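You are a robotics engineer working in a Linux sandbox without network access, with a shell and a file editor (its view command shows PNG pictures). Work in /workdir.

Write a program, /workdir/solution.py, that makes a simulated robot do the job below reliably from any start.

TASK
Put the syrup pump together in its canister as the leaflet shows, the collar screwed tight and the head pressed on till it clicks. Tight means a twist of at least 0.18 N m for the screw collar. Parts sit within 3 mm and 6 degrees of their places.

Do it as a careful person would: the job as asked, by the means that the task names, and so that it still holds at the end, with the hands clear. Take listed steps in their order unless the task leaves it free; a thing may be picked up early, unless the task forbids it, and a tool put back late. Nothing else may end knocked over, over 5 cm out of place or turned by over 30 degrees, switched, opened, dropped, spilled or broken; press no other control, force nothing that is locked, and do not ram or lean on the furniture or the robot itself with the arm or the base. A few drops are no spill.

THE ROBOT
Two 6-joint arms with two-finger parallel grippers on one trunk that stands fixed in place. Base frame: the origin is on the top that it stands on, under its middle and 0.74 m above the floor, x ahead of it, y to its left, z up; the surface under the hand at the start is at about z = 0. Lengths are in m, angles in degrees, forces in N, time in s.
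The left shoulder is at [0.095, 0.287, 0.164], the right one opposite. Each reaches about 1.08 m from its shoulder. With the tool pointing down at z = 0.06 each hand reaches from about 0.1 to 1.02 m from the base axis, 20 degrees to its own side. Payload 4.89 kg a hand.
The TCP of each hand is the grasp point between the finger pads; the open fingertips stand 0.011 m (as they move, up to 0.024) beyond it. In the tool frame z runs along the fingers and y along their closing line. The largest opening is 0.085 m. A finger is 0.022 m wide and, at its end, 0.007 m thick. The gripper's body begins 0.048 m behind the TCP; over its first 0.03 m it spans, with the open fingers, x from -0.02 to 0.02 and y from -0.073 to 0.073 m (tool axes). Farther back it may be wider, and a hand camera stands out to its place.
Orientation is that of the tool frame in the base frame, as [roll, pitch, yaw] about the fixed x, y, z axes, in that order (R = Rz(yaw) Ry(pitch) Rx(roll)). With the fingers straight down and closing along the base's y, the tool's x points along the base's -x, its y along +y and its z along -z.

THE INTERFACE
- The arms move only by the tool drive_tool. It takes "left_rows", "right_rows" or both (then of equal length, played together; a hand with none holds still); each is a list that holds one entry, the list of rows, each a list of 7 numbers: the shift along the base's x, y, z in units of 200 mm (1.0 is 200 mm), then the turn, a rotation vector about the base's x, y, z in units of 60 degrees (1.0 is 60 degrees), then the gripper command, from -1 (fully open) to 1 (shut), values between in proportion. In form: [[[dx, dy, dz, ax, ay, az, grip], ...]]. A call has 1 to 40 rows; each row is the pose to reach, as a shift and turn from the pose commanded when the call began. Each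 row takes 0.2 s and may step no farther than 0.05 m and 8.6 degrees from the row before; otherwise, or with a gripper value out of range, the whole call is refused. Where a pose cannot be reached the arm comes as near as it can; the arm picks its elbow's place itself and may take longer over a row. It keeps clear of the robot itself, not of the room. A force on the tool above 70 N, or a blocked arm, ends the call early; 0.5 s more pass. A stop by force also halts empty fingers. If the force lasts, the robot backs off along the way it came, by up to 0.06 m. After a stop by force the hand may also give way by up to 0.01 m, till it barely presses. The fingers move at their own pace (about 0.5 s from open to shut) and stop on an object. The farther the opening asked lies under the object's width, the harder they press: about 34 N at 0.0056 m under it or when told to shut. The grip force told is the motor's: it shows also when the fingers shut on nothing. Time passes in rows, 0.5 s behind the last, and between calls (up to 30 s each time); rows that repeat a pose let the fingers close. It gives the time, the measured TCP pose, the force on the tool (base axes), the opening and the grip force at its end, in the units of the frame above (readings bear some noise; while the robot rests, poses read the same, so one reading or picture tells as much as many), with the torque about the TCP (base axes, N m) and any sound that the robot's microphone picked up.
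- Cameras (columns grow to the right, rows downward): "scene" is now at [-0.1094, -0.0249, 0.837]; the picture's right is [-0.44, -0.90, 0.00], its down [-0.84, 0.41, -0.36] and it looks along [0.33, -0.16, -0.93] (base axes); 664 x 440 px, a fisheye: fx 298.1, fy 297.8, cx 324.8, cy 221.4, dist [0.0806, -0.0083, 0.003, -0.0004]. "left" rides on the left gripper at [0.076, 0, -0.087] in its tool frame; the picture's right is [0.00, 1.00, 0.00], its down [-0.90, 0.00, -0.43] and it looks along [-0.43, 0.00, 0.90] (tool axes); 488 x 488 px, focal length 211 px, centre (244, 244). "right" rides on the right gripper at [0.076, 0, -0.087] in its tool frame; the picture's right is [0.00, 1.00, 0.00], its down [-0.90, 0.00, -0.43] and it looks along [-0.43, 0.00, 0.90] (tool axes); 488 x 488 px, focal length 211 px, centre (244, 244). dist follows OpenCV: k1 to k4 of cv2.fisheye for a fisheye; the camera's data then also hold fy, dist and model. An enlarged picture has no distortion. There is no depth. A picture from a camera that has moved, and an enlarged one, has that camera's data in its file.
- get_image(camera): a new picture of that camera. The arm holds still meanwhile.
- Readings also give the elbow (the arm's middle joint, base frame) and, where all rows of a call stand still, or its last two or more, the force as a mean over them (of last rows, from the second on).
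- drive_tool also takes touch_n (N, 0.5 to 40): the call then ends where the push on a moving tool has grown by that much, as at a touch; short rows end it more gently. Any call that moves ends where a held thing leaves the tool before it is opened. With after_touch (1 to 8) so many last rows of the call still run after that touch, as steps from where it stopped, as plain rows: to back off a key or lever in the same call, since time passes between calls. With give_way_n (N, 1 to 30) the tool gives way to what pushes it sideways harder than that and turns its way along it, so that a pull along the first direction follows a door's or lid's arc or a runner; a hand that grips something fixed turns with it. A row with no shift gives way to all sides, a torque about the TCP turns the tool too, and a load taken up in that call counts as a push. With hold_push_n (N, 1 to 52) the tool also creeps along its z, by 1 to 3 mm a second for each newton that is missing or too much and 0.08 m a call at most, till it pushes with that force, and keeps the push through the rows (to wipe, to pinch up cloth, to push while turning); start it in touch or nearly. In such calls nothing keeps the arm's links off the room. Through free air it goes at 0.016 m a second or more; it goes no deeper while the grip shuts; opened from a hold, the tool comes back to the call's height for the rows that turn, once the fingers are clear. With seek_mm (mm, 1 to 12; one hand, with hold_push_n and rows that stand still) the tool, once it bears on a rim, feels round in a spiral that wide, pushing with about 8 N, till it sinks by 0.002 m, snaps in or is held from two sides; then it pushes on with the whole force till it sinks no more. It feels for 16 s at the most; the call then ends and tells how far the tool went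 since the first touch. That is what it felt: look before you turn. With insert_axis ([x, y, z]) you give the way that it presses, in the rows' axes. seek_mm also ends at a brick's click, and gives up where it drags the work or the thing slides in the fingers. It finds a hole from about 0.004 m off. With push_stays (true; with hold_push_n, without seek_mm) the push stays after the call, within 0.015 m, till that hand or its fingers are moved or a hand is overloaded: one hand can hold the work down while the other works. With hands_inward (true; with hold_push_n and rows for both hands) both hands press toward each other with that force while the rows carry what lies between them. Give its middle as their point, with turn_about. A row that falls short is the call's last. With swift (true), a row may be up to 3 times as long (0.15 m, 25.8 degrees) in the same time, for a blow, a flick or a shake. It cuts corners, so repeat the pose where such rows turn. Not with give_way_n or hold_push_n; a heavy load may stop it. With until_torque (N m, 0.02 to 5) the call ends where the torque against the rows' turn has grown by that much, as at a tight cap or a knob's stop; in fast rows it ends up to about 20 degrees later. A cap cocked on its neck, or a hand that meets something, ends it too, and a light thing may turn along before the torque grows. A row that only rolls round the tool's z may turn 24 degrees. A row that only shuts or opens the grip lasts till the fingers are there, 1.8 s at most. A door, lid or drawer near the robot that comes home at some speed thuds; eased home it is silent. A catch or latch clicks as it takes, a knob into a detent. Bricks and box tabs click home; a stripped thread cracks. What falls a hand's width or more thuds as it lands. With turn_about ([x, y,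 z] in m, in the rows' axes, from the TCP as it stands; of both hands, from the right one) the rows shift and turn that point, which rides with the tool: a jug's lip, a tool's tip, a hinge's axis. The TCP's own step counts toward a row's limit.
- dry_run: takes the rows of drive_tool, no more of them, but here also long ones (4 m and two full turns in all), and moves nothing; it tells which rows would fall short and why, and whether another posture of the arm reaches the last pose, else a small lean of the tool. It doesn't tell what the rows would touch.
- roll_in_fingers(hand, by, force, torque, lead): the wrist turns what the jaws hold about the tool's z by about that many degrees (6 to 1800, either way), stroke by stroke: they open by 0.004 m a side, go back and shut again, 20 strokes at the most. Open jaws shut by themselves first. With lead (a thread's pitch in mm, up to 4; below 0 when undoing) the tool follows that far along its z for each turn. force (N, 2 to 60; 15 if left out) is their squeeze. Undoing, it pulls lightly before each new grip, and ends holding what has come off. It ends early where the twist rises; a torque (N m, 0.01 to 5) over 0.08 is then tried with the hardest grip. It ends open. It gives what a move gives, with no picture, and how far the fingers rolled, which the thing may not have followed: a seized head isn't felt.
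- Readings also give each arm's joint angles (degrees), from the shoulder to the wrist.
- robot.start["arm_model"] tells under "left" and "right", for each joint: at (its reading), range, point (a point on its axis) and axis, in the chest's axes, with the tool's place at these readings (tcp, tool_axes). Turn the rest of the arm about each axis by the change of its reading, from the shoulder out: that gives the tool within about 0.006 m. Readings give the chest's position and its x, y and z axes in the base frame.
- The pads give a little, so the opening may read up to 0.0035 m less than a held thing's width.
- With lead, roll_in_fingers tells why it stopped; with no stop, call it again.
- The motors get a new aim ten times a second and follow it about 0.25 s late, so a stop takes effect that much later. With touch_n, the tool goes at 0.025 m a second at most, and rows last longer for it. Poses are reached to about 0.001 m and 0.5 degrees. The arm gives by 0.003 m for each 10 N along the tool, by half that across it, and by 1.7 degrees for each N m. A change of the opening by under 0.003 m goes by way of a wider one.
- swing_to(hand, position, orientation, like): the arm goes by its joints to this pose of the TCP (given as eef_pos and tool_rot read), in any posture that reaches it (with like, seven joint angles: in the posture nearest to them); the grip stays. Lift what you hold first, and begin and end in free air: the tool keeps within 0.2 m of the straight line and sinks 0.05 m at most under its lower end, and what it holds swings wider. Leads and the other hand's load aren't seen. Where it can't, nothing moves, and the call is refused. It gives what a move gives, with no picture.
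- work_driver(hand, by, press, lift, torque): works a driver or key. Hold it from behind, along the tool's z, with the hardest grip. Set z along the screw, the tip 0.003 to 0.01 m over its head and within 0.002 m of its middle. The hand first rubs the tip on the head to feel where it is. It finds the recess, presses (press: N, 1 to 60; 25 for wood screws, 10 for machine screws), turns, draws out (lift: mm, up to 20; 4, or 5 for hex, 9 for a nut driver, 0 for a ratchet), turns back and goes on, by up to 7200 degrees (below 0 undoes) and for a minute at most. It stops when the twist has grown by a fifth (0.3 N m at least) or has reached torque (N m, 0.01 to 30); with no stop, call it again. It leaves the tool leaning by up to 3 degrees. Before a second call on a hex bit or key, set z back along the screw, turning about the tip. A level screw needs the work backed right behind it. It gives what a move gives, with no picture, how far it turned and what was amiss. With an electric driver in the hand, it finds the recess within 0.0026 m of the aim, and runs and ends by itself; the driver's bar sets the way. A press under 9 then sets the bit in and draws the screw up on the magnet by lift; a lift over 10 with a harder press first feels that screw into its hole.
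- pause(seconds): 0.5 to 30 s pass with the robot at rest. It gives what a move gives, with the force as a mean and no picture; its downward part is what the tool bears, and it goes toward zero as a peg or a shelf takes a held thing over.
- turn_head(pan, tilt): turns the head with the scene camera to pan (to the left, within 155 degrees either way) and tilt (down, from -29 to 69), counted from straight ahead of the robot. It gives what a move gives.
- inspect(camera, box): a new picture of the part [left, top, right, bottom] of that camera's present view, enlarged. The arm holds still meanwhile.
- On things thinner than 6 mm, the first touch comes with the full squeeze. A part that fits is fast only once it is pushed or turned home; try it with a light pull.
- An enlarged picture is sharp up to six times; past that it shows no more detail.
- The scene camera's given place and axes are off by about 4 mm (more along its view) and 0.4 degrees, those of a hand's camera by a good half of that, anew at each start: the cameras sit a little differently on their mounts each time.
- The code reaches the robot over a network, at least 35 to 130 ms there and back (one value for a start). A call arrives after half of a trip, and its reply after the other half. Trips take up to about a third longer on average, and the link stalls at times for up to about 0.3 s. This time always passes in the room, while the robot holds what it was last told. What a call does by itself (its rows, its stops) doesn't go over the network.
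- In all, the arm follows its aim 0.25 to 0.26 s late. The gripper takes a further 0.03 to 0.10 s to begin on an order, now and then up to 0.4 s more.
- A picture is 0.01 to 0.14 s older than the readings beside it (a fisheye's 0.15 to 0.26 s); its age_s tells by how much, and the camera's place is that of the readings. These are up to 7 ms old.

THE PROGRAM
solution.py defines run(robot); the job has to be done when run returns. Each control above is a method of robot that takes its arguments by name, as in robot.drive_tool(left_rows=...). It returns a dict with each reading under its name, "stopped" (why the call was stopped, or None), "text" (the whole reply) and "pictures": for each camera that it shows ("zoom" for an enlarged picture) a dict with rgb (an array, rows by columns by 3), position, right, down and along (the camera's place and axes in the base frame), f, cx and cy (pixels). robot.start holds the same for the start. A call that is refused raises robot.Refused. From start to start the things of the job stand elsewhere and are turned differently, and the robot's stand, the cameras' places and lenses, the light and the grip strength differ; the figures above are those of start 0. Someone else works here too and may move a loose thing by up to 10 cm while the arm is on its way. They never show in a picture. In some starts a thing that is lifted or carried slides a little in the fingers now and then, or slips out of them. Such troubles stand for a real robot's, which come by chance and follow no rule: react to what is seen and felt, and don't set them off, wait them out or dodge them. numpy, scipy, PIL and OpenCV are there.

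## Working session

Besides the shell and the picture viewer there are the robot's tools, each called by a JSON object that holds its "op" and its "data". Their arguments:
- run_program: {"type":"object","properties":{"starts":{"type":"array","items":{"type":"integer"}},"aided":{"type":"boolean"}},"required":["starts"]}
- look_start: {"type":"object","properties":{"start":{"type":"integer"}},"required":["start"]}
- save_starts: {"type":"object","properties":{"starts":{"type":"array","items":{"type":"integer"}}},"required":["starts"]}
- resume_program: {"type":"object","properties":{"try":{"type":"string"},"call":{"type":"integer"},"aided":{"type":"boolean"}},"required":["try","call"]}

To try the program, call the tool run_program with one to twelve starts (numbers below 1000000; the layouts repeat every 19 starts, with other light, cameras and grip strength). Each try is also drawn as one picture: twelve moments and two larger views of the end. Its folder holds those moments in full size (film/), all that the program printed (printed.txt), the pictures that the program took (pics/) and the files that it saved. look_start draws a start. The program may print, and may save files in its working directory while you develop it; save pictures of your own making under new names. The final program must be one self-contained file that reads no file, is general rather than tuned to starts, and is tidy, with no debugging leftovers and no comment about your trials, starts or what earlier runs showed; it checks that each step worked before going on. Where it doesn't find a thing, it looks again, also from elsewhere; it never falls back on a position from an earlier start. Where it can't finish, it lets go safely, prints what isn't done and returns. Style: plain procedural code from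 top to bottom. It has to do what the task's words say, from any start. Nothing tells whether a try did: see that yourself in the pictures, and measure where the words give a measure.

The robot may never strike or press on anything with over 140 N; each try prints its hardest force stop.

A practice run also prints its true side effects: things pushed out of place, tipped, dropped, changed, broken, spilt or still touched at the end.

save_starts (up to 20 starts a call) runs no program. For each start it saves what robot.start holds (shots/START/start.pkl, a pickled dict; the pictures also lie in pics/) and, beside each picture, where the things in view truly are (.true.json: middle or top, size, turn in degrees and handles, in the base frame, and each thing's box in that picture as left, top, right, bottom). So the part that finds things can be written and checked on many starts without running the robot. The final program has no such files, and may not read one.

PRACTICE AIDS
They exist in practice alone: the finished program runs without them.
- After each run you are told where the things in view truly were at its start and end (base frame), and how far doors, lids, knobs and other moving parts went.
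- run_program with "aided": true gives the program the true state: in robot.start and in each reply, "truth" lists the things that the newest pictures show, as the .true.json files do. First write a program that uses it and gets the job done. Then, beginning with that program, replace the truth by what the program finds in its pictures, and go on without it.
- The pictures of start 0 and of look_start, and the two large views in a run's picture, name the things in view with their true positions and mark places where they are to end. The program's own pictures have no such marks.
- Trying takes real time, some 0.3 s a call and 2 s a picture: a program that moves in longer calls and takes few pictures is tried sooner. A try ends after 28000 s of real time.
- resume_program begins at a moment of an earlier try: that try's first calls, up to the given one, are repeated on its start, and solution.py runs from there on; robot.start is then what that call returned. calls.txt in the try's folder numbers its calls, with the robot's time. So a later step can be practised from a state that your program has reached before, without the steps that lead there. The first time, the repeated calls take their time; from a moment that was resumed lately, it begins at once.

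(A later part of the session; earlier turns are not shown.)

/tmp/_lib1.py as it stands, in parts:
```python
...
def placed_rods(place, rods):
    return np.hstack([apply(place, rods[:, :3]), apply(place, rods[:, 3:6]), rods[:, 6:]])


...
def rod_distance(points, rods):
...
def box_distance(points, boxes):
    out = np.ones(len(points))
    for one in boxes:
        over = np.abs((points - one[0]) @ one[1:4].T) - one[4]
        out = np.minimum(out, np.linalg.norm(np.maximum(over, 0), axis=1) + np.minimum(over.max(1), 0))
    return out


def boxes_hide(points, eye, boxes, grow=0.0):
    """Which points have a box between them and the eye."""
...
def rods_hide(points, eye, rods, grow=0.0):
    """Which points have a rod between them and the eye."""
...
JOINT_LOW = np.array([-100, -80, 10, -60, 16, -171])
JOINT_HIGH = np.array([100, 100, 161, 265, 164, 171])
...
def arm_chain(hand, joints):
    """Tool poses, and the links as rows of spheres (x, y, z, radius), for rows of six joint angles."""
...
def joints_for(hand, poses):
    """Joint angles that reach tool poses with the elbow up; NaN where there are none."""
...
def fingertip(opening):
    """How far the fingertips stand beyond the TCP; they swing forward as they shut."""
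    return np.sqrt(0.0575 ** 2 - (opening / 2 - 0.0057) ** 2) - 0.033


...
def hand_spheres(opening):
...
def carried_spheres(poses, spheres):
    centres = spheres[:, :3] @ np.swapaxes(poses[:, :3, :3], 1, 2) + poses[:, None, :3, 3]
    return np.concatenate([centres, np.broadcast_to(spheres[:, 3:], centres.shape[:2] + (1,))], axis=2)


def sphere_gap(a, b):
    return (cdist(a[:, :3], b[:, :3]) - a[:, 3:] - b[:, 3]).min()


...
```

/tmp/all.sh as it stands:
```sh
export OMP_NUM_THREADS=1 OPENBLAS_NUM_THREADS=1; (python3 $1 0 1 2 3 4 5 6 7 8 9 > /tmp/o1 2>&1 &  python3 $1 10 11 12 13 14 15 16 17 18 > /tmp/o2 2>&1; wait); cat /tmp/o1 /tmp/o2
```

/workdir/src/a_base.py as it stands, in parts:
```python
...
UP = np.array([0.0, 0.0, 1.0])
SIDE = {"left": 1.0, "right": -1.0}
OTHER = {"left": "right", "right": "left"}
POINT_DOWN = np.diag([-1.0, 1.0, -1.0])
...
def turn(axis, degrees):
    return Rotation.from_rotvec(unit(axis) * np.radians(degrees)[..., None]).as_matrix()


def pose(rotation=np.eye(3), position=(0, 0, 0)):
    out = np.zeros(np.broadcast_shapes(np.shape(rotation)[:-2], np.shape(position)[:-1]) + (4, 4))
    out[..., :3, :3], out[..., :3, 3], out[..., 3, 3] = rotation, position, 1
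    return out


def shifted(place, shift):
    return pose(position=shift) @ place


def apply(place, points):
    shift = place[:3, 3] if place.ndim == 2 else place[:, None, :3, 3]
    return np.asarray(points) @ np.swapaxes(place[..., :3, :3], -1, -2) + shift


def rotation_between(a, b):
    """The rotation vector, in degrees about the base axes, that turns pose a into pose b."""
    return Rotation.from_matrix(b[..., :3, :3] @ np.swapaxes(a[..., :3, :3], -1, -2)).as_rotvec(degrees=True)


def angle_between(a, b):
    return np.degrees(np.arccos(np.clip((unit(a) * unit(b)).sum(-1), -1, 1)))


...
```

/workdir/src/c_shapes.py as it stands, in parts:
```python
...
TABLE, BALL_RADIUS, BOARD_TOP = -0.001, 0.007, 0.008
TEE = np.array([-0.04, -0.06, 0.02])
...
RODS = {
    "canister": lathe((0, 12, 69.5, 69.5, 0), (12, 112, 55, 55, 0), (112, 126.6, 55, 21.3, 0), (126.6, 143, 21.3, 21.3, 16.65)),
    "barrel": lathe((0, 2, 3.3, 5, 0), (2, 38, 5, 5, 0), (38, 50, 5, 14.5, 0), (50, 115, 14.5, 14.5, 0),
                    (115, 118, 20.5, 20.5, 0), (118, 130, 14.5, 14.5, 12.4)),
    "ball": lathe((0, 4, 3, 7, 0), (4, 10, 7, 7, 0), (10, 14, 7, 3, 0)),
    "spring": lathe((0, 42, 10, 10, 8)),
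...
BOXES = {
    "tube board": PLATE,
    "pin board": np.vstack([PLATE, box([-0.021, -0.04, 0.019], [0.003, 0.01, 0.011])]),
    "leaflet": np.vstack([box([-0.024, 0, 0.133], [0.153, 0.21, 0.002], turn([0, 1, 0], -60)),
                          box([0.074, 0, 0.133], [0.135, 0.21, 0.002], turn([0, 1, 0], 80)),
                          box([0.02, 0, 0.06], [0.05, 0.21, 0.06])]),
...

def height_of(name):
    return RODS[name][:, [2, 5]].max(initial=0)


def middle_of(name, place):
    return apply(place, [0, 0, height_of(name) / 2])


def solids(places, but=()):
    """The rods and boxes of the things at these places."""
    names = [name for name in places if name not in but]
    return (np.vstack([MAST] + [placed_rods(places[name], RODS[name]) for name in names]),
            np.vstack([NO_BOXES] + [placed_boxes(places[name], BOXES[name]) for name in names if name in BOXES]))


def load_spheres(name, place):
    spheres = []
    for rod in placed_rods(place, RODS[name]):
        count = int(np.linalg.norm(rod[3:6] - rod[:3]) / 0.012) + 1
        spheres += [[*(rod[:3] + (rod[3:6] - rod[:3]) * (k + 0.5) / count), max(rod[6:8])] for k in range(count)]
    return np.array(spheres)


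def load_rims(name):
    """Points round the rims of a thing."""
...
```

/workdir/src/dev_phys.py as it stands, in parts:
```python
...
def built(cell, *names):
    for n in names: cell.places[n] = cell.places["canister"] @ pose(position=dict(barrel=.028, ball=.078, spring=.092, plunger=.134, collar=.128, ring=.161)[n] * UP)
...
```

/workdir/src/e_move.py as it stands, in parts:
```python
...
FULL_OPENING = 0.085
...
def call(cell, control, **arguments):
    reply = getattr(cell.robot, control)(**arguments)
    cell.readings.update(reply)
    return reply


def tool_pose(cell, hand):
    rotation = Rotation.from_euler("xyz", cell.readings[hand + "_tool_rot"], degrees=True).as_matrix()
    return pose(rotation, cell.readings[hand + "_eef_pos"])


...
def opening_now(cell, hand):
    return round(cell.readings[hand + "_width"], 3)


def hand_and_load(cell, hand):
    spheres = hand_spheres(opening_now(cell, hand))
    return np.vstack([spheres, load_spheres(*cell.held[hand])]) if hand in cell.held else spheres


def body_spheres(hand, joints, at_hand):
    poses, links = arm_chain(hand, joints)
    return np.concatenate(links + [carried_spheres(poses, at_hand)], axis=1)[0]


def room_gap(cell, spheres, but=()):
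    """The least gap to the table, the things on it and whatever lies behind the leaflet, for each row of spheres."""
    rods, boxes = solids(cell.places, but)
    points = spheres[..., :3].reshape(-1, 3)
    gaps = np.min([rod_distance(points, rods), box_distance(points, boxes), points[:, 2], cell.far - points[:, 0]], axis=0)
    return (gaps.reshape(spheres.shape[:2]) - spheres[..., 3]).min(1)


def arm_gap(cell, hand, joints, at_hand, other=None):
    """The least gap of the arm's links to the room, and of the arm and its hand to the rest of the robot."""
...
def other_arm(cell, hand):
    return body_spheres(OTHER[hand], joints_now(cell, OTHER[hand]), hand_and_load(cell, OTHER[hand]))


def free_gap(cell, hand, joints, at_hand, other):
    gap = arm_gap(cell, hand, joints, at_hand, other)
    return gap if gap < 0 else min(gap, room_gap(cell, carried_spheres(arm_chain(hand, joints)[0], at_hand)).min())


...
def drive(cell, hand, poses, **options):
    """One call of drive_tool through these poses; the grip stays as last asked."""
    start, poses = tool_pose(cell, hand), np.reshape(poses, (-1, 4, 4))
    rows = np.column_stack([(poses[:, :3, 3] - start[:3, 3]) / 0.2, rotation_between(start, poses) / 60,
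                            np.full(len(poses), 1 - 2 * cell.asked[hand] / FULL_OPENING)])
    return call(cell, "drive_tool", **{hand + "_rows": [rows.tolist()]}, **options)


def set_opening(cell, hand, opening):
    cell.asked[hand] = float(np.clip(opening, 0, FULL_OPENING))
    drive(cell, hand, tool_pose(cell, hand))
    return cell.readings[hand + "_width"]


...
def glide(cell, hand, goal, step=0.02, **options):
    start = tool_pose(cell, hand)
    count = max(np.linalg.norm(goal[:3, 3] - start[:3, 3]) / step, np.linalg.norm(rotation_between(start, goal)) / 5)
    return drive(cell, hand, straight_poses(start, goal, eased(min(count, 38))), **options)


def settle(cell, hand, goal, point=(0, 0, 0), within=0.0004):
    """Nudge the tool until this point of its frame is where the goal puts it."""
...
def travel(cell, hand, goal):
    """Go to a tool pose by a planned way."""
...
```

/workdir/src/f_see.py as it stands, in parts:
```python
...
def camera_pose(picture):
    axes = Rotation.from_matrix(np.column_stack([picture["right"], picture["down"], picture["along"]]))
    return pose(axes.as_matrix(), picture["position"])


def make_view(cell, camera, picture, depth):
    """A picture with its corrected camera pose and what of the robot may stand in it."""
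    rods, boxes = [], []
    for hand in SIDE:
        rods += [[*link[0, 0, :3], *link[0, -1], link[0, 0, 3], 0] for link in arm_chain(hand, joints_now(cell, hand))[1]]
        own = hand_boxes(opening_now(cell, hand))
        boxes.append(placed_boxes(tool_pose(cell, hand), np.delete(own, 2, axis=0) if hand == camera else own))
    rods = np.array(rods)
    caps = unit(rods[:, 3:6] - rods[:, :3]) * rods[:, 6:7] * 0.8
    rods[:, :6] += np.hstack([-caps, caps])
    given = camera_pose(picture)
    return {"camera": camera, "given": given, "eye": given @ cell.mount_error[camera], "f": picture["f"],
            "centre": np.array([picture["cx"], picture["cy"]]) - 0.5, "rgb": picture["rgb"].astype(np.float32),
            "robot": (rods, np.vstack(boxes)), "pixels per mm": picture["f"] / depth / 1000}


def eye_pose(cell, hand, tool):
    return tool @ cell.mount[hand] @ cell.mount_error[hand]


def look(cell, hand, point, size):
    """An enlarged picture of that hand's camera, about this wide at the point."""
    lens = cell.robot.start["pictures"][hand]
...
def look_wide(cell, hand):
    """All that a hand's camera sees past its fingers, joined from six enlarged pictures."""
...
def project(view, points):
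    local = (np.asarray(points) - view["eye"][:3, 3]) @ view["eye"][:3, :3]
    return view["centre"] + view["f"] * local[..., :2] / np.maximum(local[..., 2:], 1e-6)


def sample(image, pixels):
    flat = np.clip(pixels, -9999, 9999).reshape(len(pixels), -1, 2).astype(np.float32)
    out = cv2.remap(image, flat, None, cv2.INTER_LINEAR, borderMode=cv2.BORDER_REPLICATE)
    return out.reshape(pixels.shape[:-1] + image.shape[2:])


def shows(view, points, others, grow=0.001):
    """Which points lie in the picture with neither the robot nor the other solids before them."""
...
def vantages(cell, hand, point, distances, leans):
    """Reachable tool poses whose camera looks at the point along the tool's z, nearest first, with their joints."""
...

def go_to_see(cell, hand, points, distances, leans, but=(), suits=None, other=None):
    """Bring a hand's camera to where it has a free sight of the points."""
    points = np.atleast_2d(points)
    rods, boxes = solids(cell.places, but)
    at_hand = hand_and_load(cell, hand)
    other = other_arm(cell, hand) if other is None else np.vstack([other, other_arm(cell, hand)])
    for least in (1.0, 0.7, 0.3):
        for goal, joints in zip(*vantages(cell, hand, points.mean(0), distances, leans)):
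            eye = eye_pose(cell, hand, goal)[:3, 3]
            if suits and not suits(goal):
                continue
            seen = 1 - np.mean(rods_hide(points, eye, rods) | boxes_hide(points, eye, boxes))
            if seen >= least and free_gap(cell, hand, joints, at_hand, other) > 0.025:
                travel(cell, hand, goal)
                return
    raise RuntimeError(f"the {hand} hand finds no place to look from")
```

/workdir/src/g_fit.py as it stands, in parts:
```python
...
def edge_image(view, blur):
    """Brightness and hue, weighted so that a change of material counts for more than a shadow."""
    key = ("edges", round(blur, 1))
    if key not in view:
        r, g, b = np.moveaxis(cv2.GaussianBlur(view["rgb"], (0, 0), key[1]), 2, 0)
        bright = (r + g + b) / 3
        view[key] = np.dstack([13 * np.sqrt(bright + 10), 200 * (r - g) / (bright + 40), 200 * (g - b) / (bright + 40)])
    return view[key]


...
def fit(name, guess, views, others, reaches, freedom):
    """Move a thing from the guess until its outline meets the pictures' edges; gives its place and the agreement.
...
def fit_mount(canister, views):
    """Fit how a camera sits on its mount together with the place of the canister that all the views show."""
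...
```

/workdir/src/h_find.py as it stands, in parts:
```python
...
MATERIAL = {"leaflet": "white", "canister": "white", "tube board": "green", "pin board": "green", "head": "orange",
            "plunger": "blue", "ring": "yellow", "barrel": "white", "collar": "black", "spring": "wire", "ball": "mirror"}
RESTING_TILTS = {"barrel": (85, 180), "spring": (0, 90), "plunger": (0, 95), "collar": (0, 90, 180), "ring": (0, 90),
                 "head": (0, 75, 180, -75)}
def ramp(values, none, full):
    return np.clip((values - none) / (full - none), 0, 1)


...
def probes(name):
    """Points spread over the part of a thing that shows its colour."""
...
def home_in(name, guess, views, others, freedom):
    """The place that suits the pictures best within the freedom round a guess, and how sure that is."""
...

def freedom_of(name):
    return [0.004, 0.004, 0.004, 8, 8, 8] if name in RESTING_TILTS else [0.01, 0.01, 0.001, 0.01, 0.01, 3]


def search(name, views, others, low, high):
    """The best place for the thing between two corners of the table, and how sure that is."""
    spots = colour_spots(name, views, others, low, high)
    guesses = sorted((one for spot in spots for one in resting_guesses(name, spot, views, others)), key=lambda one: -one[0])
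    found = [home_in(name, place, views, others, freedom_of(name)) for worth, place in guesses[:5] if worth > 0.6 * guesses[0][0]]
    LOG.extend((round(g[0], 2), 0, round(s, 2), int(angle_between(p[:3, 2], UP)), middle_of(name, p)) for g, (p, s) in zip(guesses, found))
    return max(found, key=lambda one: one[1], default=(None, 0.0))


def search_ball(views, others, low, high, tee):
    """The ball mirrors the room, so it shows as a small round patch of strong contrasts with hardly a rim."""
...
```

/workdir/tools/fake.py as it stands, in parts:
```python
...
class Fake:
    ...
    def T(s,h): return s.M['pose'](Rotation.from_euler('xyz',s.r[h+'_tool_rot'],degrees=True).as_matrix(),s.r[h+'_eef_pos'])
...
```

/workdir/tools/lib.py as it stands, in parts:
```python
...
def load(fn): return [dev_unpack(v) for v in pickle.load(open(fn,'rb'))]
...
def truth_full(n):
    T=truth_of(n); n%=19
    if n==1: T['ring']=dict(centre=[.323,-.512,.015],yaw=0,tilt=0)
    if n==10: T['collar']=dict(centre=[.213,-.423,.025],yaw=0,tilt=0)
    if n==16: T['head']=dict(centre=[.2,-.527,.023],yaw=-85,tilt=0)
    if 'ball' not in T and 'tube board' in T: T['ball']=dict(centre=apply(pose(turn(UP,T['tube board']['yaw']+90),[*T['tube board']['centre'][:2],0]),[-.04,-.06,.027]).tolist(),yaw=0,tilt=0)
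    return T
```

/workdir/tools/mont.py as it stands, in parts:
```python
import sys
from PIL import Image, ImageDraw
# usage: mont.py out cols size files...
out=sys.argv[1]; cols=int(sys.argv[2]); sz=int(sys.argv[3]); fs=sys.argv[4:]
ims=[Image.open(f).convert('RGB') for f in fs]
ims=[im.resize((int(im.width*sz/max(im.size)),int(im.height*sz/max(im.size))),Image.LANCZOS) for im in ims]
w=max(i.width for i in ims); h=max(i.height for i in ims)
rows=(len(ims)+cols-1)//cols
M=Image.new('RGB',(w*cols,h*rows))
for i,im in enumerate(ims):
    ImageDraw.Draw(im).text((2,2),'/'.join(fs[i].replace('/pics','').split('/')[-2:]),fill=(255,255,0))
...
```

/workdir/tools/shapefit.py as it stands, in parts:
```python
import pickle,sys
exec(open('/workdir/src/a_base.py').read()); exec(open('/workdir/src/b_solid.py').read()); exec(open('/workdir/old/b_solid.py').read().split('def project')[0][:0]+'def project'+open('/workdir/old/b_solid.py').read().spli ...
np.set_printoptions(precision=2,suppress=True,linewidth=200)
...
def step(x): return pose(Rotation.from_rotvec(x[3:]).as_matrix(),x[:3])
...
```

View /tmp/a.png

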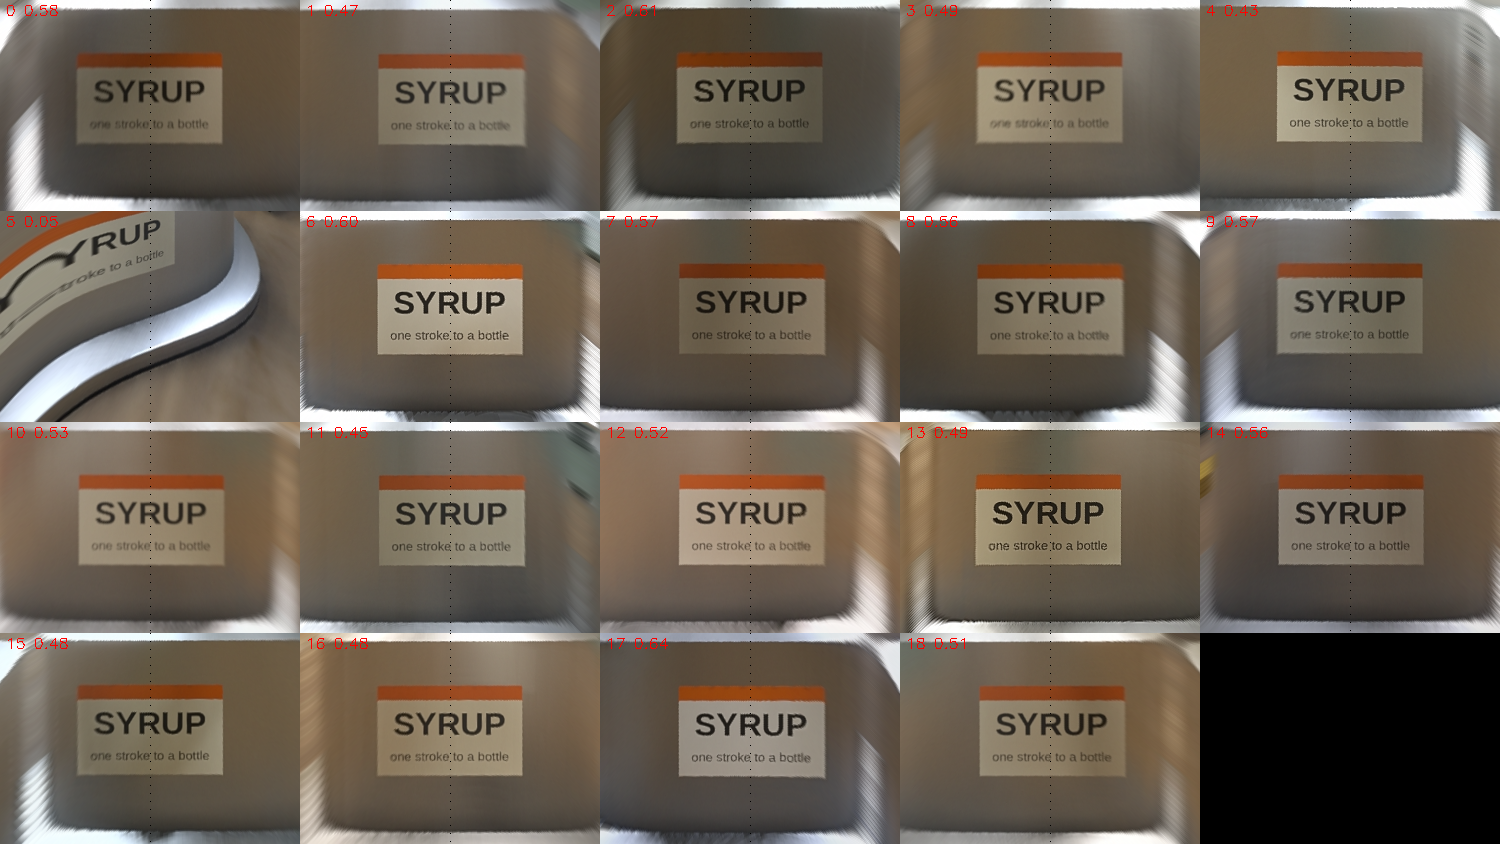

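View /tmp/b.png

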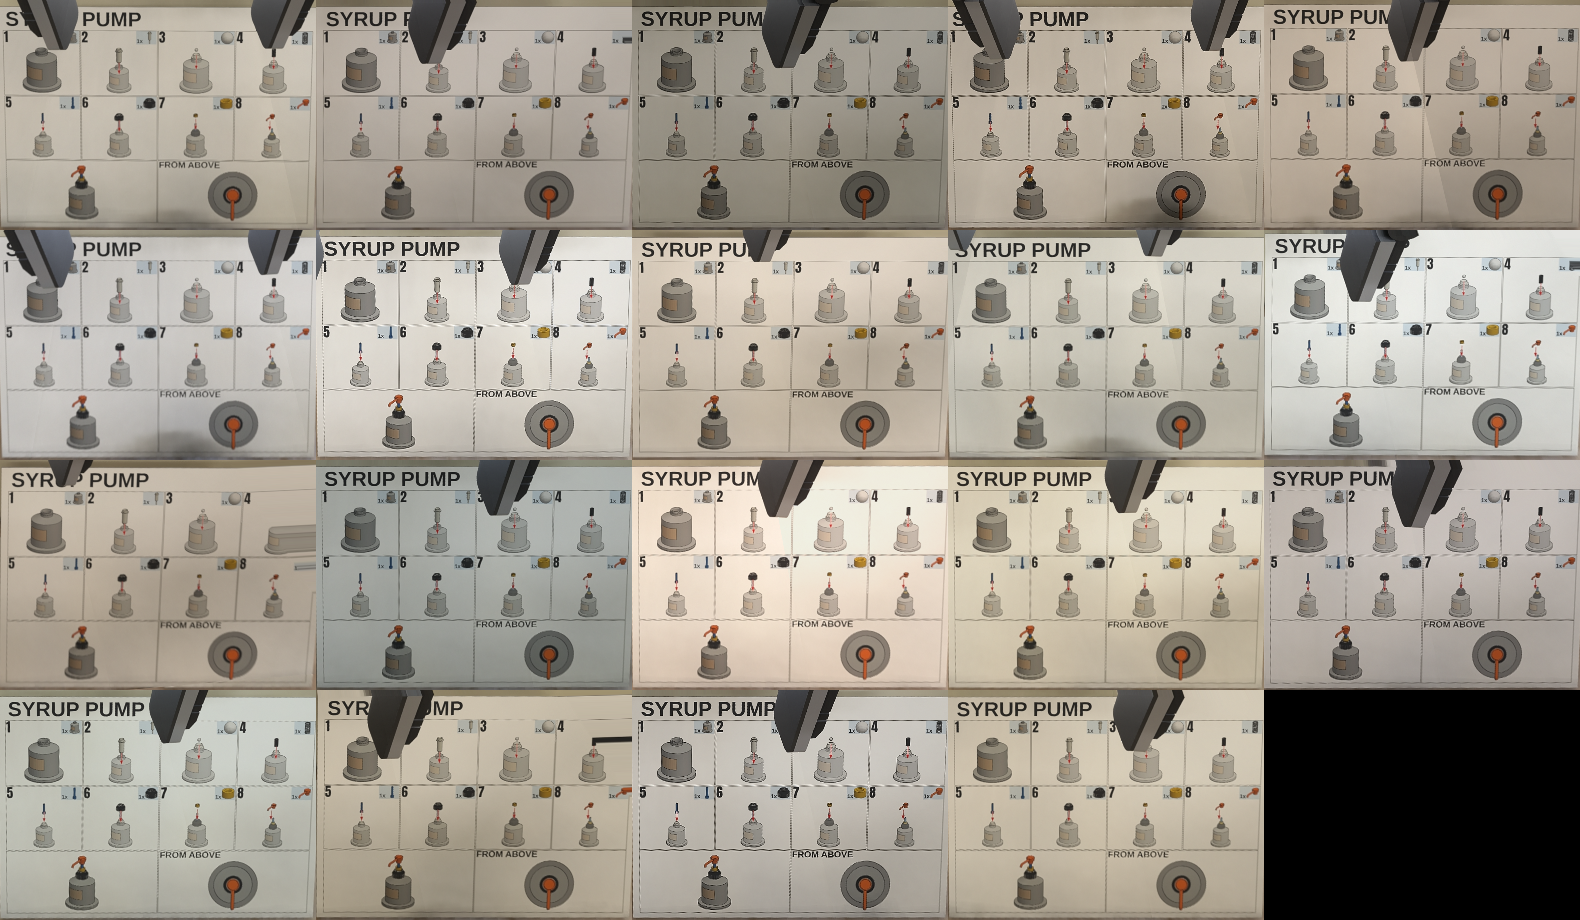

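```bash
cd /workdir; grep truth runs/009_start0/printed.txt | cut -c1-300; sed -n '/^def steps/,$p' runs/009_start0/solution.py; sed -n '/^def steps/,$p' runs/010_start0/solution.py; grep truth runs/006_start0/printed.txt | cut -c1-600; ls runs/006_start0 runs/005_start0; python3 tools/mont.py /tmp/a.png 4 400 runs/006_start0/peek_*.png runs/005_start0/peek_*.png 2>&1 | tail -1; tail -5 runs/009_start0/calls.txt; grep -n "" runs/010_start0/calls.txt | sed -n '195,215p' | cut -c1-150
```

```text
   truth [('syrup canister', [0.372, 0.05, 0.072], -165.0, 0, [0.0, 0.143]), ('pump plunger', [0.372, 0.051, 0.172], 62.0, 0, [0.134, 0.21]), ('screw collar', [0.372, 0.05, 0.148], -50.0, 0, [0.132, 0.165])]
   truth [('syrup canister', [0.372, 0.05, 0.072], -165.0, 0, [0.0, 0.143]), ('pump plunger', [0.372, 0.051, 0.172], 62.0, 0, [0.134, 0.21]), ('screw collar', [0.372, 0.05, 0.146], 72.0, 0, [0.13, 0.163])]
   truth [('syrup canister', [0.372, 0.05, 0.072], -169.0, 0, [0.0, 0.143]), ('pump plunger', [0.372, 0.05, 0.172], 59.0, 0, [0.134, 0.21]), ('screw collar', [0.372, 0.05, 0.146], 21.0, 0, [0.129, 0.162])]
def steps(cell):
    built(cell, "barrel", "ball", "spring", "plunger", "collar"); h = "right"; cell.asked[h] = 0.067
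    for i in range(8):
        r = call(cell, "roll_in_fingers", hand=h, by=240, force=20, torque=0.25, lead=3); say(cell, h, "roll", r)
        keep("roll", look(cell, "left", apply(cell.places["canister"], .15 * UP), .1))
        print("   truth", [(t["name"], t["centre"], t["yaw"], t["tilt"], t["foot_top_z"]) for t in cell.readings.get("truth", []) if "collar" in t["name"] or "can" in t["name"] or "plung" in t["name"]])
        if r["stopped"] or r["fingers rolled"] < 239: print(r["text"][-400:], r["stopped"]); break
def steps(cell):
    built(cell, "barrel", "ball", "spring", "plunger", "collar"); h = "right"; cell.asked[h] = 0.067
    set_opening(cell, h, 0)
    for i in range(17):
        r = call(cell, "drive_tool", right_rows=[[[0,0,0,0,0,-(8 if i<2 else 3)/60,1]]])
        ts = [r["right_ft_torque"][2]] + [call(cell, "pause", seconds=.5)["right_ft_torque"][2] for _ in range(3)]
        look(cell, "left", apply(cell.places["canister"], .15 * UP), .1)
        print(cell.readings["right_tool_rot"][2], ts, [(t["yaw"]) for t in cell.readings.get("truth", []) if "collar" in t["name"] or "can" in t["name"]])
    cell.held[h] = ("collar", np.eye(4)); dev_release(cell, h, .1295, .02)
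    yaw = [t["yaw"] for t in cell.readings["truth"] if "can" in t["name"]][0]; cell.places["canister"] = pose(turn(UP, yaw - 90), [.3725, .0495, 0])
    park(cell, "left")
    dev_pick(cell, h, "ring", 0.007, 0.004, 0.026, [0], 0.165)
    at, tip = dev_hover(cell, h, 0.165, 0.210, "plunger")
    glide(cell, h, at(0.215)); settle(cell, h, at(0.215)); r = glide(cell, h, at(0.155), touch_n=4); say(cell, h, f"in {(tool_pose(cell, h) @ cell.held[h][1])[2, 3]:.4f}", r)
    dev_release(cell, h, 0.1625, 0.012); park(cell, "left")
    dev_pick(cell, h, "head", 0.02, 0.008, 0.036, [0], 0.19, phis=[0, 180])
    show_off(cell, h)
    at, tip = dev_hover(cell, h, 0.19, 0.210, "plunger")
    glide(cell, h, at(0.215)); settle(cell, h, at(0.215))
    pickle.dump(cell.held, open("held.pkl", "wb"))
   truth [('syrup canister', [0.372, 0.05, 0.072], -165.0, 0), ('pump barrel', [0.372, 0.051, 0.093], 71.0, 0), ('valve ball', [0.318, 0.26, 0.027], -90.0, 0), ('steel spring', [0.131, 0.205, 0.021], 9.0, 0), ('pump plunger', [0.462, 0.159, 0.009], -178.0, 95), ('portion ring', [0.431, -0.07, 0.007], 164.0, 0), ('screw collar', [0.247, -0.198, 0.025], 158.0, 0), ('pump head', [0.223, -0.104, 0.015], -99.0, 0)]
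   truth [('syrup canister', [0.372, 0.05, 0.072], -165.0, 0), ('pump barrel', [0.372, 0.051, 0.093], 71.0, 0), ('steel spring', [0.131, 0.205, 0.021], 9.0, 0), ('pump plunger', [0.462, 0.159, 0.009], -178.0, 95), ('portion ring', [0.431, -0.07, 0.007], 164.0, 0), ('screw collar', [0.247, -0.198, 0.025], 158.0, 0), ('pump head', [0.223, -0.104, 0.015], -99.0, 0), ('leaflet', [0.592, 0.103, 0.133], -91.0, 0), ('parts board', [0.308, -0.259, 0.017], -102.0, 0), ('parts board', [0.358, 0.32, 0.042], -90.0, 0)]
   truth [('syrup canister', [0.372, 0.05, 0.072], -165.0, 0), ('pump barrel', [0.372, 0.051, 0.093], 71.0, 0), ('steel spring', [0.131, 0.205, 0.021], 9.0, 0), ('pump plunger', [0.462, 0.159, 0.009], -178.0, 95), ('portion ring', [0.431, -0.07, 0.007], 164.0, 0), ('screw collar', [0.247, -0.198, 0.025], 158.0, 0), ('pump head', [0.223, -0.104, 0.015], -99.0, 0)]
   truth [('syrup canister', [0.372, 0.05, 0.072], -165.0, 0), ('pump barrel', [0.372, 0.051, 0.093], 71.0, 0), ('valve ball', [0.372, 0.05, 0.085], -125.0, 10), ('steel spring', [0.131, 0.205, 0.021], 9.0, 0), ('pump plunger', [0.462, 0.159, 0.009], -178.0, 95), ('portion ring', [0.431, -0.07, 0.007], 164.0, 0), ('screw collar', [0.247, -0.198, 0.025], 158.0, 0), ('pump head', [0.223, -0.104, 0.015], -99.0, 0), ('leaflet', [0.592, 0.103, 0.133], -91.0, 0), ('parts board', [0.308, -0.259, 0.017], -102.0, 0), ('parts board', [0.358, 0.32, 0.042], -90.0, 0)]
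   truth [('syrup canister', [0.372, 0.05, 0.072], -165.0, 0), ('pump barrel', [0.373, 0.05, 0.093], 71.0, 0), ('steel spring', [0.373, 0.05, 0.113], -35.0, 0), ('pump plunger', [0.462, 0.159, 0.009], -178.0, 95), ('portion ring', [0.431, -0.07, 0.007], 164.0, 0), ('screw collar', [0.247, -0.198, 0.025], 158.0, 0), ('pump head', [0.223, -0.104, 0.015], -99.0, 0)]
   truth [('syrup canister', [0.372, 0.05, 0.072], -165.0, 0), ('pump barrel', [0.373, 0.05, 0.093], 71.0, 0), ('valve ball', [0.373, 0.05, 0.085], -126.0, 10), ('steel spring', [0.373, 0.05, 0.113], -35.0, 0), ('pump plunger', [0.462, 0.159, 0.009], -178.0, 95), ('portion ring', [0.431, -0.07, 0.007], 164.0, 0), ('screw collar', [0.247, -0.198, 0.025], 158.0, 0), ('pump head', [0.223, -0.104, 0.015], -99.0, 0), ('leaflet', [0.592, 0.103, 0.133], -91.0, 0), ('parts board', [0.308, -0.259, 0.017], -102.0, 0), ('parts board', [0.358, 0.32, 0.042], -90.0, 0)]
   truth [('syrup canister', [0.372, 0.05, 0.072], -165.0, 0), ('pump barrel', [0.372, 0.049, 0.093], 71.0, 0), ('steel spring', [0.372, 0.049, 0.113], -35.0, 0), ('pump plunger', [0.372, 0.049, 0.172], 137.0, 0), ('portion ring', [0.431, -0.07, 0.007], 164.0, 0), ('screw collar', [0.247, -0.198, 0.025], 158.0, 0), ('pump head', [0.223, -0.104, 0.015], -99.0, 0)]
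runs/005_start0:
calls.txt
film
film.png
log.pkl
pics
printed.txt
solution.py

runs/006_start0:
after_ball.png
after_barrel.png
after_plunger.png
after_spring.png
calls.txt
film
film.png
hover_ball.png
hover_barrel.png
hover_plunger.png
hover_spring.png
peek_ball.png
peek_barrel.png
peek_spring.png
pics
printed.txt
solution.py
views.pkl
FileNotFoundError: [Errno 2] No such file or directory: 'runs/005_start0/peek_*.png'
225 358.4 s inspect
226 375.8 s roll_in_fingers
227 375.9 s inspect
228 396.8 s roll_in_fingers
229 396.8 s inspect
195:195 256.2 s drive_tool
196:196 256.2 s inspect
197:197 258.9 s drive_tool
198:198 259.0 s inspect
199:199 263.0 s drive_tool
200:200 265.3 s drive_tool
201:201 268.6 s drive_tool
202:202 268.7 s inspect
203:203 268.8 s inspect
204:204 268.9 s inspect
205:205 269.0 s inspect
206:206 270.7 s drive_tool
207:207 271.5 s drive_tool
208:208 272.2 s drive_tool
209:209 273.0 s drive_tool
210:210 273.7 s drive_tool
211:211 274.5 s drive_tool
212:212 275.2 s drive_tool
213:213 276.9 s drive_tool
214:214 278.4 s drive_tool
215:215 279.9 s drive_tool
```

```bash
cd /workdir; python3 tools/mont.py /tmp/a.png 3 488 runs/006_start0/peek_barrel.png runs/006_start0/peek_ball.png runs/006_start0/peek_spring.png; python3 - <<'E'
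import cv2,numpy as np
cv2.imwrite('/tmp/b.png',cv2.resize(np.vstack([cv2.imread(f'/workdir/runs/{r}_start0/hover_{n}.png') for r,n in (('006','barrel'),('006','ball'),('006','spring'),('006','plunger'),('011','ring'))]),None,fx=.7,fy=.7,interpolation=cv2.INTER_AREA))
E
```

```text
(no output)
```

View /tmp/a.png

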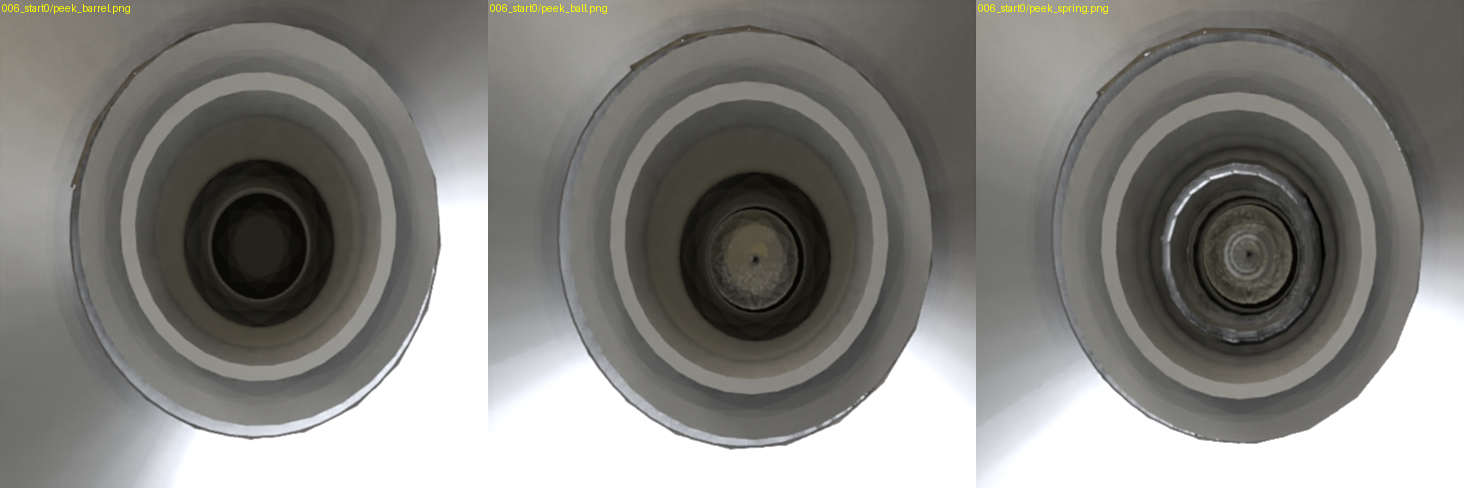

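View /tmp/b.png

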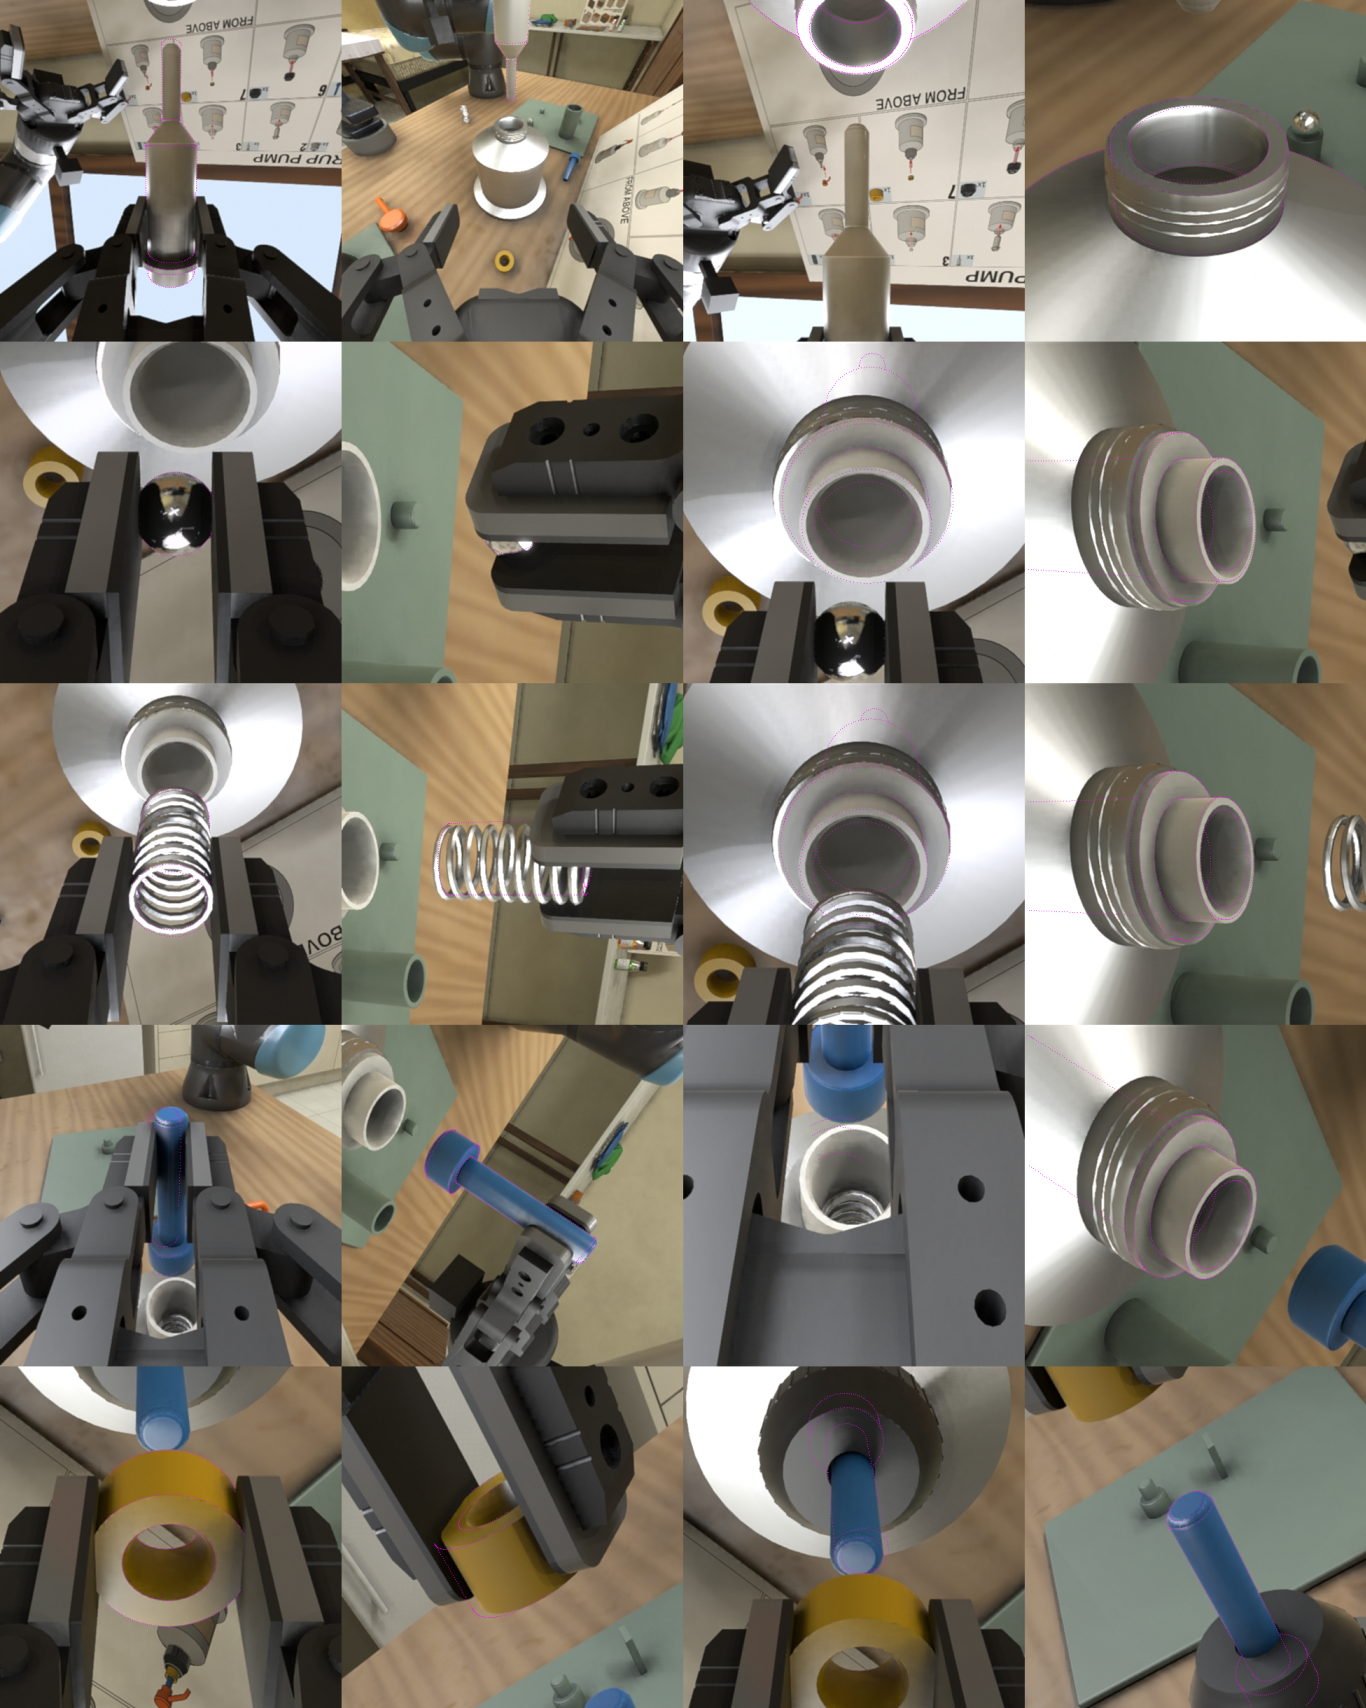

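```bash
cd /workdir; cp -r src old/src_ctx2; python3 - <<'E'
import re
def sub(fn,a,b):
    s=open(fn).read(); assert s.count(a)==1,(fn,a,s.count(a)); open(fn,'w').write(s.replace(a,b))
sub('src/c_shapes.py','''

def height_of(name):''','''# The leaflet's order, with the height of each part's foot in the finished pump.
SEAT = {"canister": 0.0, "barrel": 0.028, "ball": 0.078, "spring": 0.092, "plunger": 0.134, "collar": 0.1295,
        "ring": 0.162, "head": 0.198}


def height_of(name):''')
sub('src/c_shapes.py','''def solids(places, but=()):''','''def pump_top(cell):
    """The part that stands highest in the pump so far, and the middle of its top."""
    name = max(cell.built, key=lambda part: SEAT[part] + height_of(part))
    return name, apply(cell.places[name], height_of(name) * UP)


def seat_of(cell, name):
    return shifted(cell.places["canister"], SEAT[name] * UP)


def solids(places, but=()):''')
sub('src/a_base.py','''def apply(place, points):''','''def backed(tool, distance):
    """A tool pose drawn back along its fingers."""
    return tool @ pose(position=-np.multiply.outer(distance, UP))


def apply(place, points):''')
sub('src/e_move.py','''    reply = getattr(cell.robot, control)(**arguments)
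    cell.readings.update(reply)
    return reply
''','''    """Use a control of the robot, keep its readings and notice a part that has left the fingers."""
    try:
        reply = getattr(cell.robot, control)(**arguments)
    except cell.robot.Refused as refusal:
        raise RuntimeError(f"{control} was refused: {refusal}") from refusal
    cell.readings.update(reply)
    for hand in list(cell.held):
        if cell.readings[hand + "_width"] < cell.held_width[hand] - 0.005:
            raise RuntimeError(f"the {cell.held.pop(hand)[0]} slipped out of the fingers")
    return reply
''')
sub('src/e_move.py','''def free_gap(cell, hand, joints, at_hand, other):
    gap = arm_gap(cell, hand, joints, at_hand, other)
    return gap if gap < 0 else min(gap, room_gap(cell, carried_spheres(arm_chain(hand, joints)[0], at_hand)).min())
''','''def near_pump(cell, spheres):
    """Whether a sphere is where the pump might stand if someone has moved it."""
    if "canister" not in cell.places:
        return False
    away, radii = spheres[..., :3] - pump_top(cell)[1], spheres[..., 3]
    return ((np.linalg.norm(away[..., :2], axis=-1) - radii < 0.16) & (away[..., 2] - radii < 0.01)).any()


def free_gap(cell, hand, joints, at_hand, other):
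    """The least gap of the arm and its hand to anything; near the pump it counts as narrow."""
    gap = arm_gap(cell, hand, joints, at_hand, other)
    if gap < 0:
        return gap
    spheres = carried_spheres(arm_chain(hand, joints)[0], at_hand)
    return min(gap, room_gap(cell, spheres).min(), 0.017 if near_pump(cell, spheres) else 1)
''')
sub('src/f_see.py','''def make_view(cell, camera, picture, depth):
    """A picture with its corrected camera pose and what of the robot may stand in it."""
    rods, boxes = [], []
    for hand in SIDE:
''','''def robot_solids(cell, hands, camera):
    """The rods and boxes of these arms that may stand before a camera."""
    rods, boxes = [], []
    for hand in hands:
''')
sub('src/f_see.py','''    rods[:, :6] += np.hstack([-caps, caps])
''','''    rods[:, :6] += np.hstack([-caps, caps])
    return rods, np.vstack(boxes)


def all_but(cell, *names):
    """The solids of all other things, the held ones too."""
    carried = {name: tool_pose(cell, hand) @ in_hand for hand, (name, in_hand) in cell.held.items()}
    return solids({**cell.places, **carried}, names)


def make_view(cell, camera, picture, depth):
    """A picture with its corrected camera pose and what of the robot may stand in it."""
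''')
sub('src/f_see.py','"robot": (rods, np.vstack(boxes)),','"robot": robot_solids(cell, SIDE, camera),')
s=open('src/f_see.py').read(); s=s[:s.index('def go_to_see')]+'''def go_to_see(cell, hand, points, distances, leans, but=(), suits=None, other=None):
    """Bring a hand's camera to where it has a free sight of the points; tells whether there is such a place."""
    points = np.atleast_2d(points)
    rods, boxes = map(np.vstack, zip(solids(cell.places, but), robot_solids(cell, [OTHER[hand]], hand)))
    at_hand = hand_and_load(cell, hand)
    other = other_arm(cell, hand) if other is None else np.vstack([other, other_arm(cell, hand)])
    choices = [one for one in zip(*vantages(cell, hand, points.mean(0), distances, leans)) if not suits or suits(one[0])]
    for most, least in ((2, 1), (1, 0.7), (0.7, 0.3)):
        for goal, joints in choices:
            eye = eye_pose(cell, hand, goal)[:3, 3]
            seen = 1 - np.mean(rods_hide(points, eye, rods) | boxes_hide(points, eye, boxes))
            if most > seen >= least and free_gap(cell, hand, joints, at_hand, other) > 0.025:
                travel(cell, hand, goal)
                return True
    return False
'''; open('src/f_see.py','w').write(s)
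s=open('src/h_find.py').read(); s=''.join(l for l in s.splitlines(True) if 'LOG' not in l); open('src/h_find.py','w').write(s)
sub('src/h_find.py','''def freedom_of(name):
    return [0.004, 0.004, 0.004, 8, 8, 8] if name in RESTING_TILTS else [0.01, 0.01, 0.001, 0.01, 0.01, 3]
''','''def freedom_of(name, place):
    """How far a thing at rest may be off a guessed place; what is flat or slim cannot lean as it stands."""
    if name not in RESTING_TILTS:
        return [0.01, 0.01, 0.001, 0.01, 0.01, 3 if name in BOXES else 0.01]
    stands = name in ("spring", "plunger") and abs(place[2, 2]) > 0.95
    return [0.004] * 3 + [0.1 if stands else 8] * 3
''')
sub('src/h_find.py','''    found = [home_in(name, place, views, others, freedom_of(name)) for worth, place in guesses[:5] if worth > 0.6 * guesses[0][0]]
''','''    found = [home_in(name, place, views, others, freedom_of(name, place))
             for worth, place in guesses[:5] if worth > 0.6 * guesses[0][0]]
''')
sub('src/g_fit.py','''    key = ("edges", round(blur, 1))
''','''    key = ("edges", 0.75 * 1.6 ** round(np.log(blur / 0.75) / np.log(1.6)))
''')
E
cat > src/i_survey.py <<'E'


# ---------------------------------------------------------------- looking round

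TABLE_CORNERS = np.array([[0.05, -0.7], [0.72, 0.7]])
# Spots (x, y, yaw) for pictures of the whole table; the second round looks from the other side.
OVERVIEWS = ({"left": [(0.5, 0.1, 0), (0.35, 0.32, 0)], "right": [(0.35, -0.1, 0), (0.5, -0.36, 0)]},
             {"left": [(0.28, 0.08, 120), (0.4, 0.5, 120)], "right": [(0.28, -0.12, -120), (0.4, -0.5, -120)]})
SURE = 0.27


def park(cell, hand):
    goal = pose(POINT_DOWN, [0.42, 0.55 * SIDE[hand], 0.42])
    if not np.allclose(tool_pose(cell, hand), goal, atol=0.01):
        travel(cell, hand, goal)


def rise(cell, hand, level=None):
    """Lift a hand straight up till it is above the level, or above the pump, with all that it holds."""
    now, at_hand = tool_pose(cell, hand), hand_and_load(cell, hand)
    lowest = (apply(now, at_hand[:, :3])[:, 2] - at_hand[:, 3]).min()
    goal = None
    for lift in np.arange(0.02, (level or pump_top(cell)[1][2]) + 0.04 - lowest, 0.02):
        if arm_gap(cell, hand, joints_for(hand, shifted(now, lift * UP)), at_hand, other_arm(cell, hand)) < 0.004:
            break
        goal = shifted(now, lift * UP)
    if goal is not None:
        glide(cell, hand, goal)


def set_place(cell, name, place):
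    """Note where a thing is; the parts that are built in go with the canister."""
    cell.places[name] = place
    if name == "canister":
        cell.places.update({part: seat_of(cell, part) for part in cell.built})
    if name == "leaflet":
        cell.far = place[0, 3] + 0.08


def find_between(cell, name, views, corners):
    if name != "ball":
        return search(name, views, all_but(cell, name), *corners)
    tee = apply(cell.places["tube board"], TEE) if "tube board" in cell.places else np.full(3, np.inf)
    return search_ball(views, all_but(cell, name), *corners, tee)


def find_at(cell, name, views, place):
    if name != "ball":
        return home_in(name, place, views, all_but(cell, name), freedom_of(name, place))
    return find_between(cell, name, views, place[:2, 3] + [[-0.008], [0.008]])


def survey(cell, names, needed):
    """Find the things in pictures of the whole table, looking again from elsewhere while one is missing."""
    views = []
    for spots in OVERVIEWS:
        for hand in SIDE:
            park(cell, OTHER[hand])
            for x, y, yaw in spots[hand]:
                travel(cell, hand, pose(turn(UP, yaw) @ POINT_DOWN, [x, y, 0.42]))
                views.append(look_wide(cell, hand))
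        names = [name for name in names if name not in cell.places or find_at(cell, name, views, cell.places[name])[1] < SURE]
        for name in names:
            if name != "canister":
                cell.places.pop(name, None)
        for name in list(names):
            place, sureness = find_between(cell, name, views, TABLE_CORNERS)
            if sureness > SURE:
                set_place(cell, name, place)
                names.remove(name)
        if not names:
            return
    if set(names) & set(needed):
        raise RuntimeError(f"not found: {', '.join(names)}")


def calibrate(cell, hand):
    """Measure how a hand's camera sits on its mount, by looking at the canister from several sides."""
    park(cell, OTHER[hand])
    middle, poses, views = middle_of("canister", cell.places["canister"]), [], []
    for lean in (45, 45, 10, 45, 10):
        def unlike(goal):
            return all(np.linalg.norm(rotation_between(goal, one)) > 70 and
                       angle_between(goal[:3, 2], one[:3, 2]) > lean - 10 for one in poses)

        if go_to_see(cell, hand, middle + 0.02 * UP, [0.32, 0.36], [lean, lean - 10], ["canister"], unlike):
            poses.append(tool_pose(cell, hand))
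            views.append(look(cell, hand, middle, 0.2))
    if len(views) < 3:
        raise RuntimeError(f"the {hand} hand cannot look round the canister")
    error, canister, agreements = fit_mount(cell.places["canister"], views)
    if min(agreements) < 0.3:
        raise RuntimeError("the canister is not where it was")
    cell.mount_error[hand] = error
    set_place(cell, "canister", canister)


def picture_of(cell, hand, name, place):
    points = apply(place, load_rims(name))
    middle = (points.min(0) + points.max(0)) / 2
    return look(cell, hand, middle, 2 * np.linalg.norm(points - middle, axis=1).max() + 0.045)


def close_views(cell, hand, name, place, leans, but):
    """Close pictures of a thing from two sides."""
    points, sights, views = load_spheres(name, place)[:, :3] + 0.003 * UP, [], []
    for _ in range(2):
        if go_to_see(cell, hand, points, [0.26, 0.31, 0.37], leans, but,
                     lambda goal: all(angle_between(goal[:3, 2], sight) > 1.5 * leans[0] for sight in sights)):
            sights.append(tool_pose(cell, hand)[:3, 2])
            views.append(picture_of(cell, hand, name, place))
    if not views:
        raise RuntimeError(f"the {hand} hand finds no place to look at the {name} from")
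    return views


def locate(cell, hand, name):
    """Measure a loose part's place from close by; gives the pictures."""
    guess = cell.places[name]
    views = close_views(cell, hand, name, guess, [20, 30, 10, 40], [name])
    corners = middle_of(name, guess)[:2] + [[-0.045], [0.045]]
    place, sureness = max(find_at(cell, name, views, guess), find_between(cell, name, views, corners), key=lambda one: one[1])
    if sureness < 0.8 * SURE:
        del cell.places[name]
        raise RuntimeError(f"the {name} is not where it was")
    cell.places[name] = place
    return views

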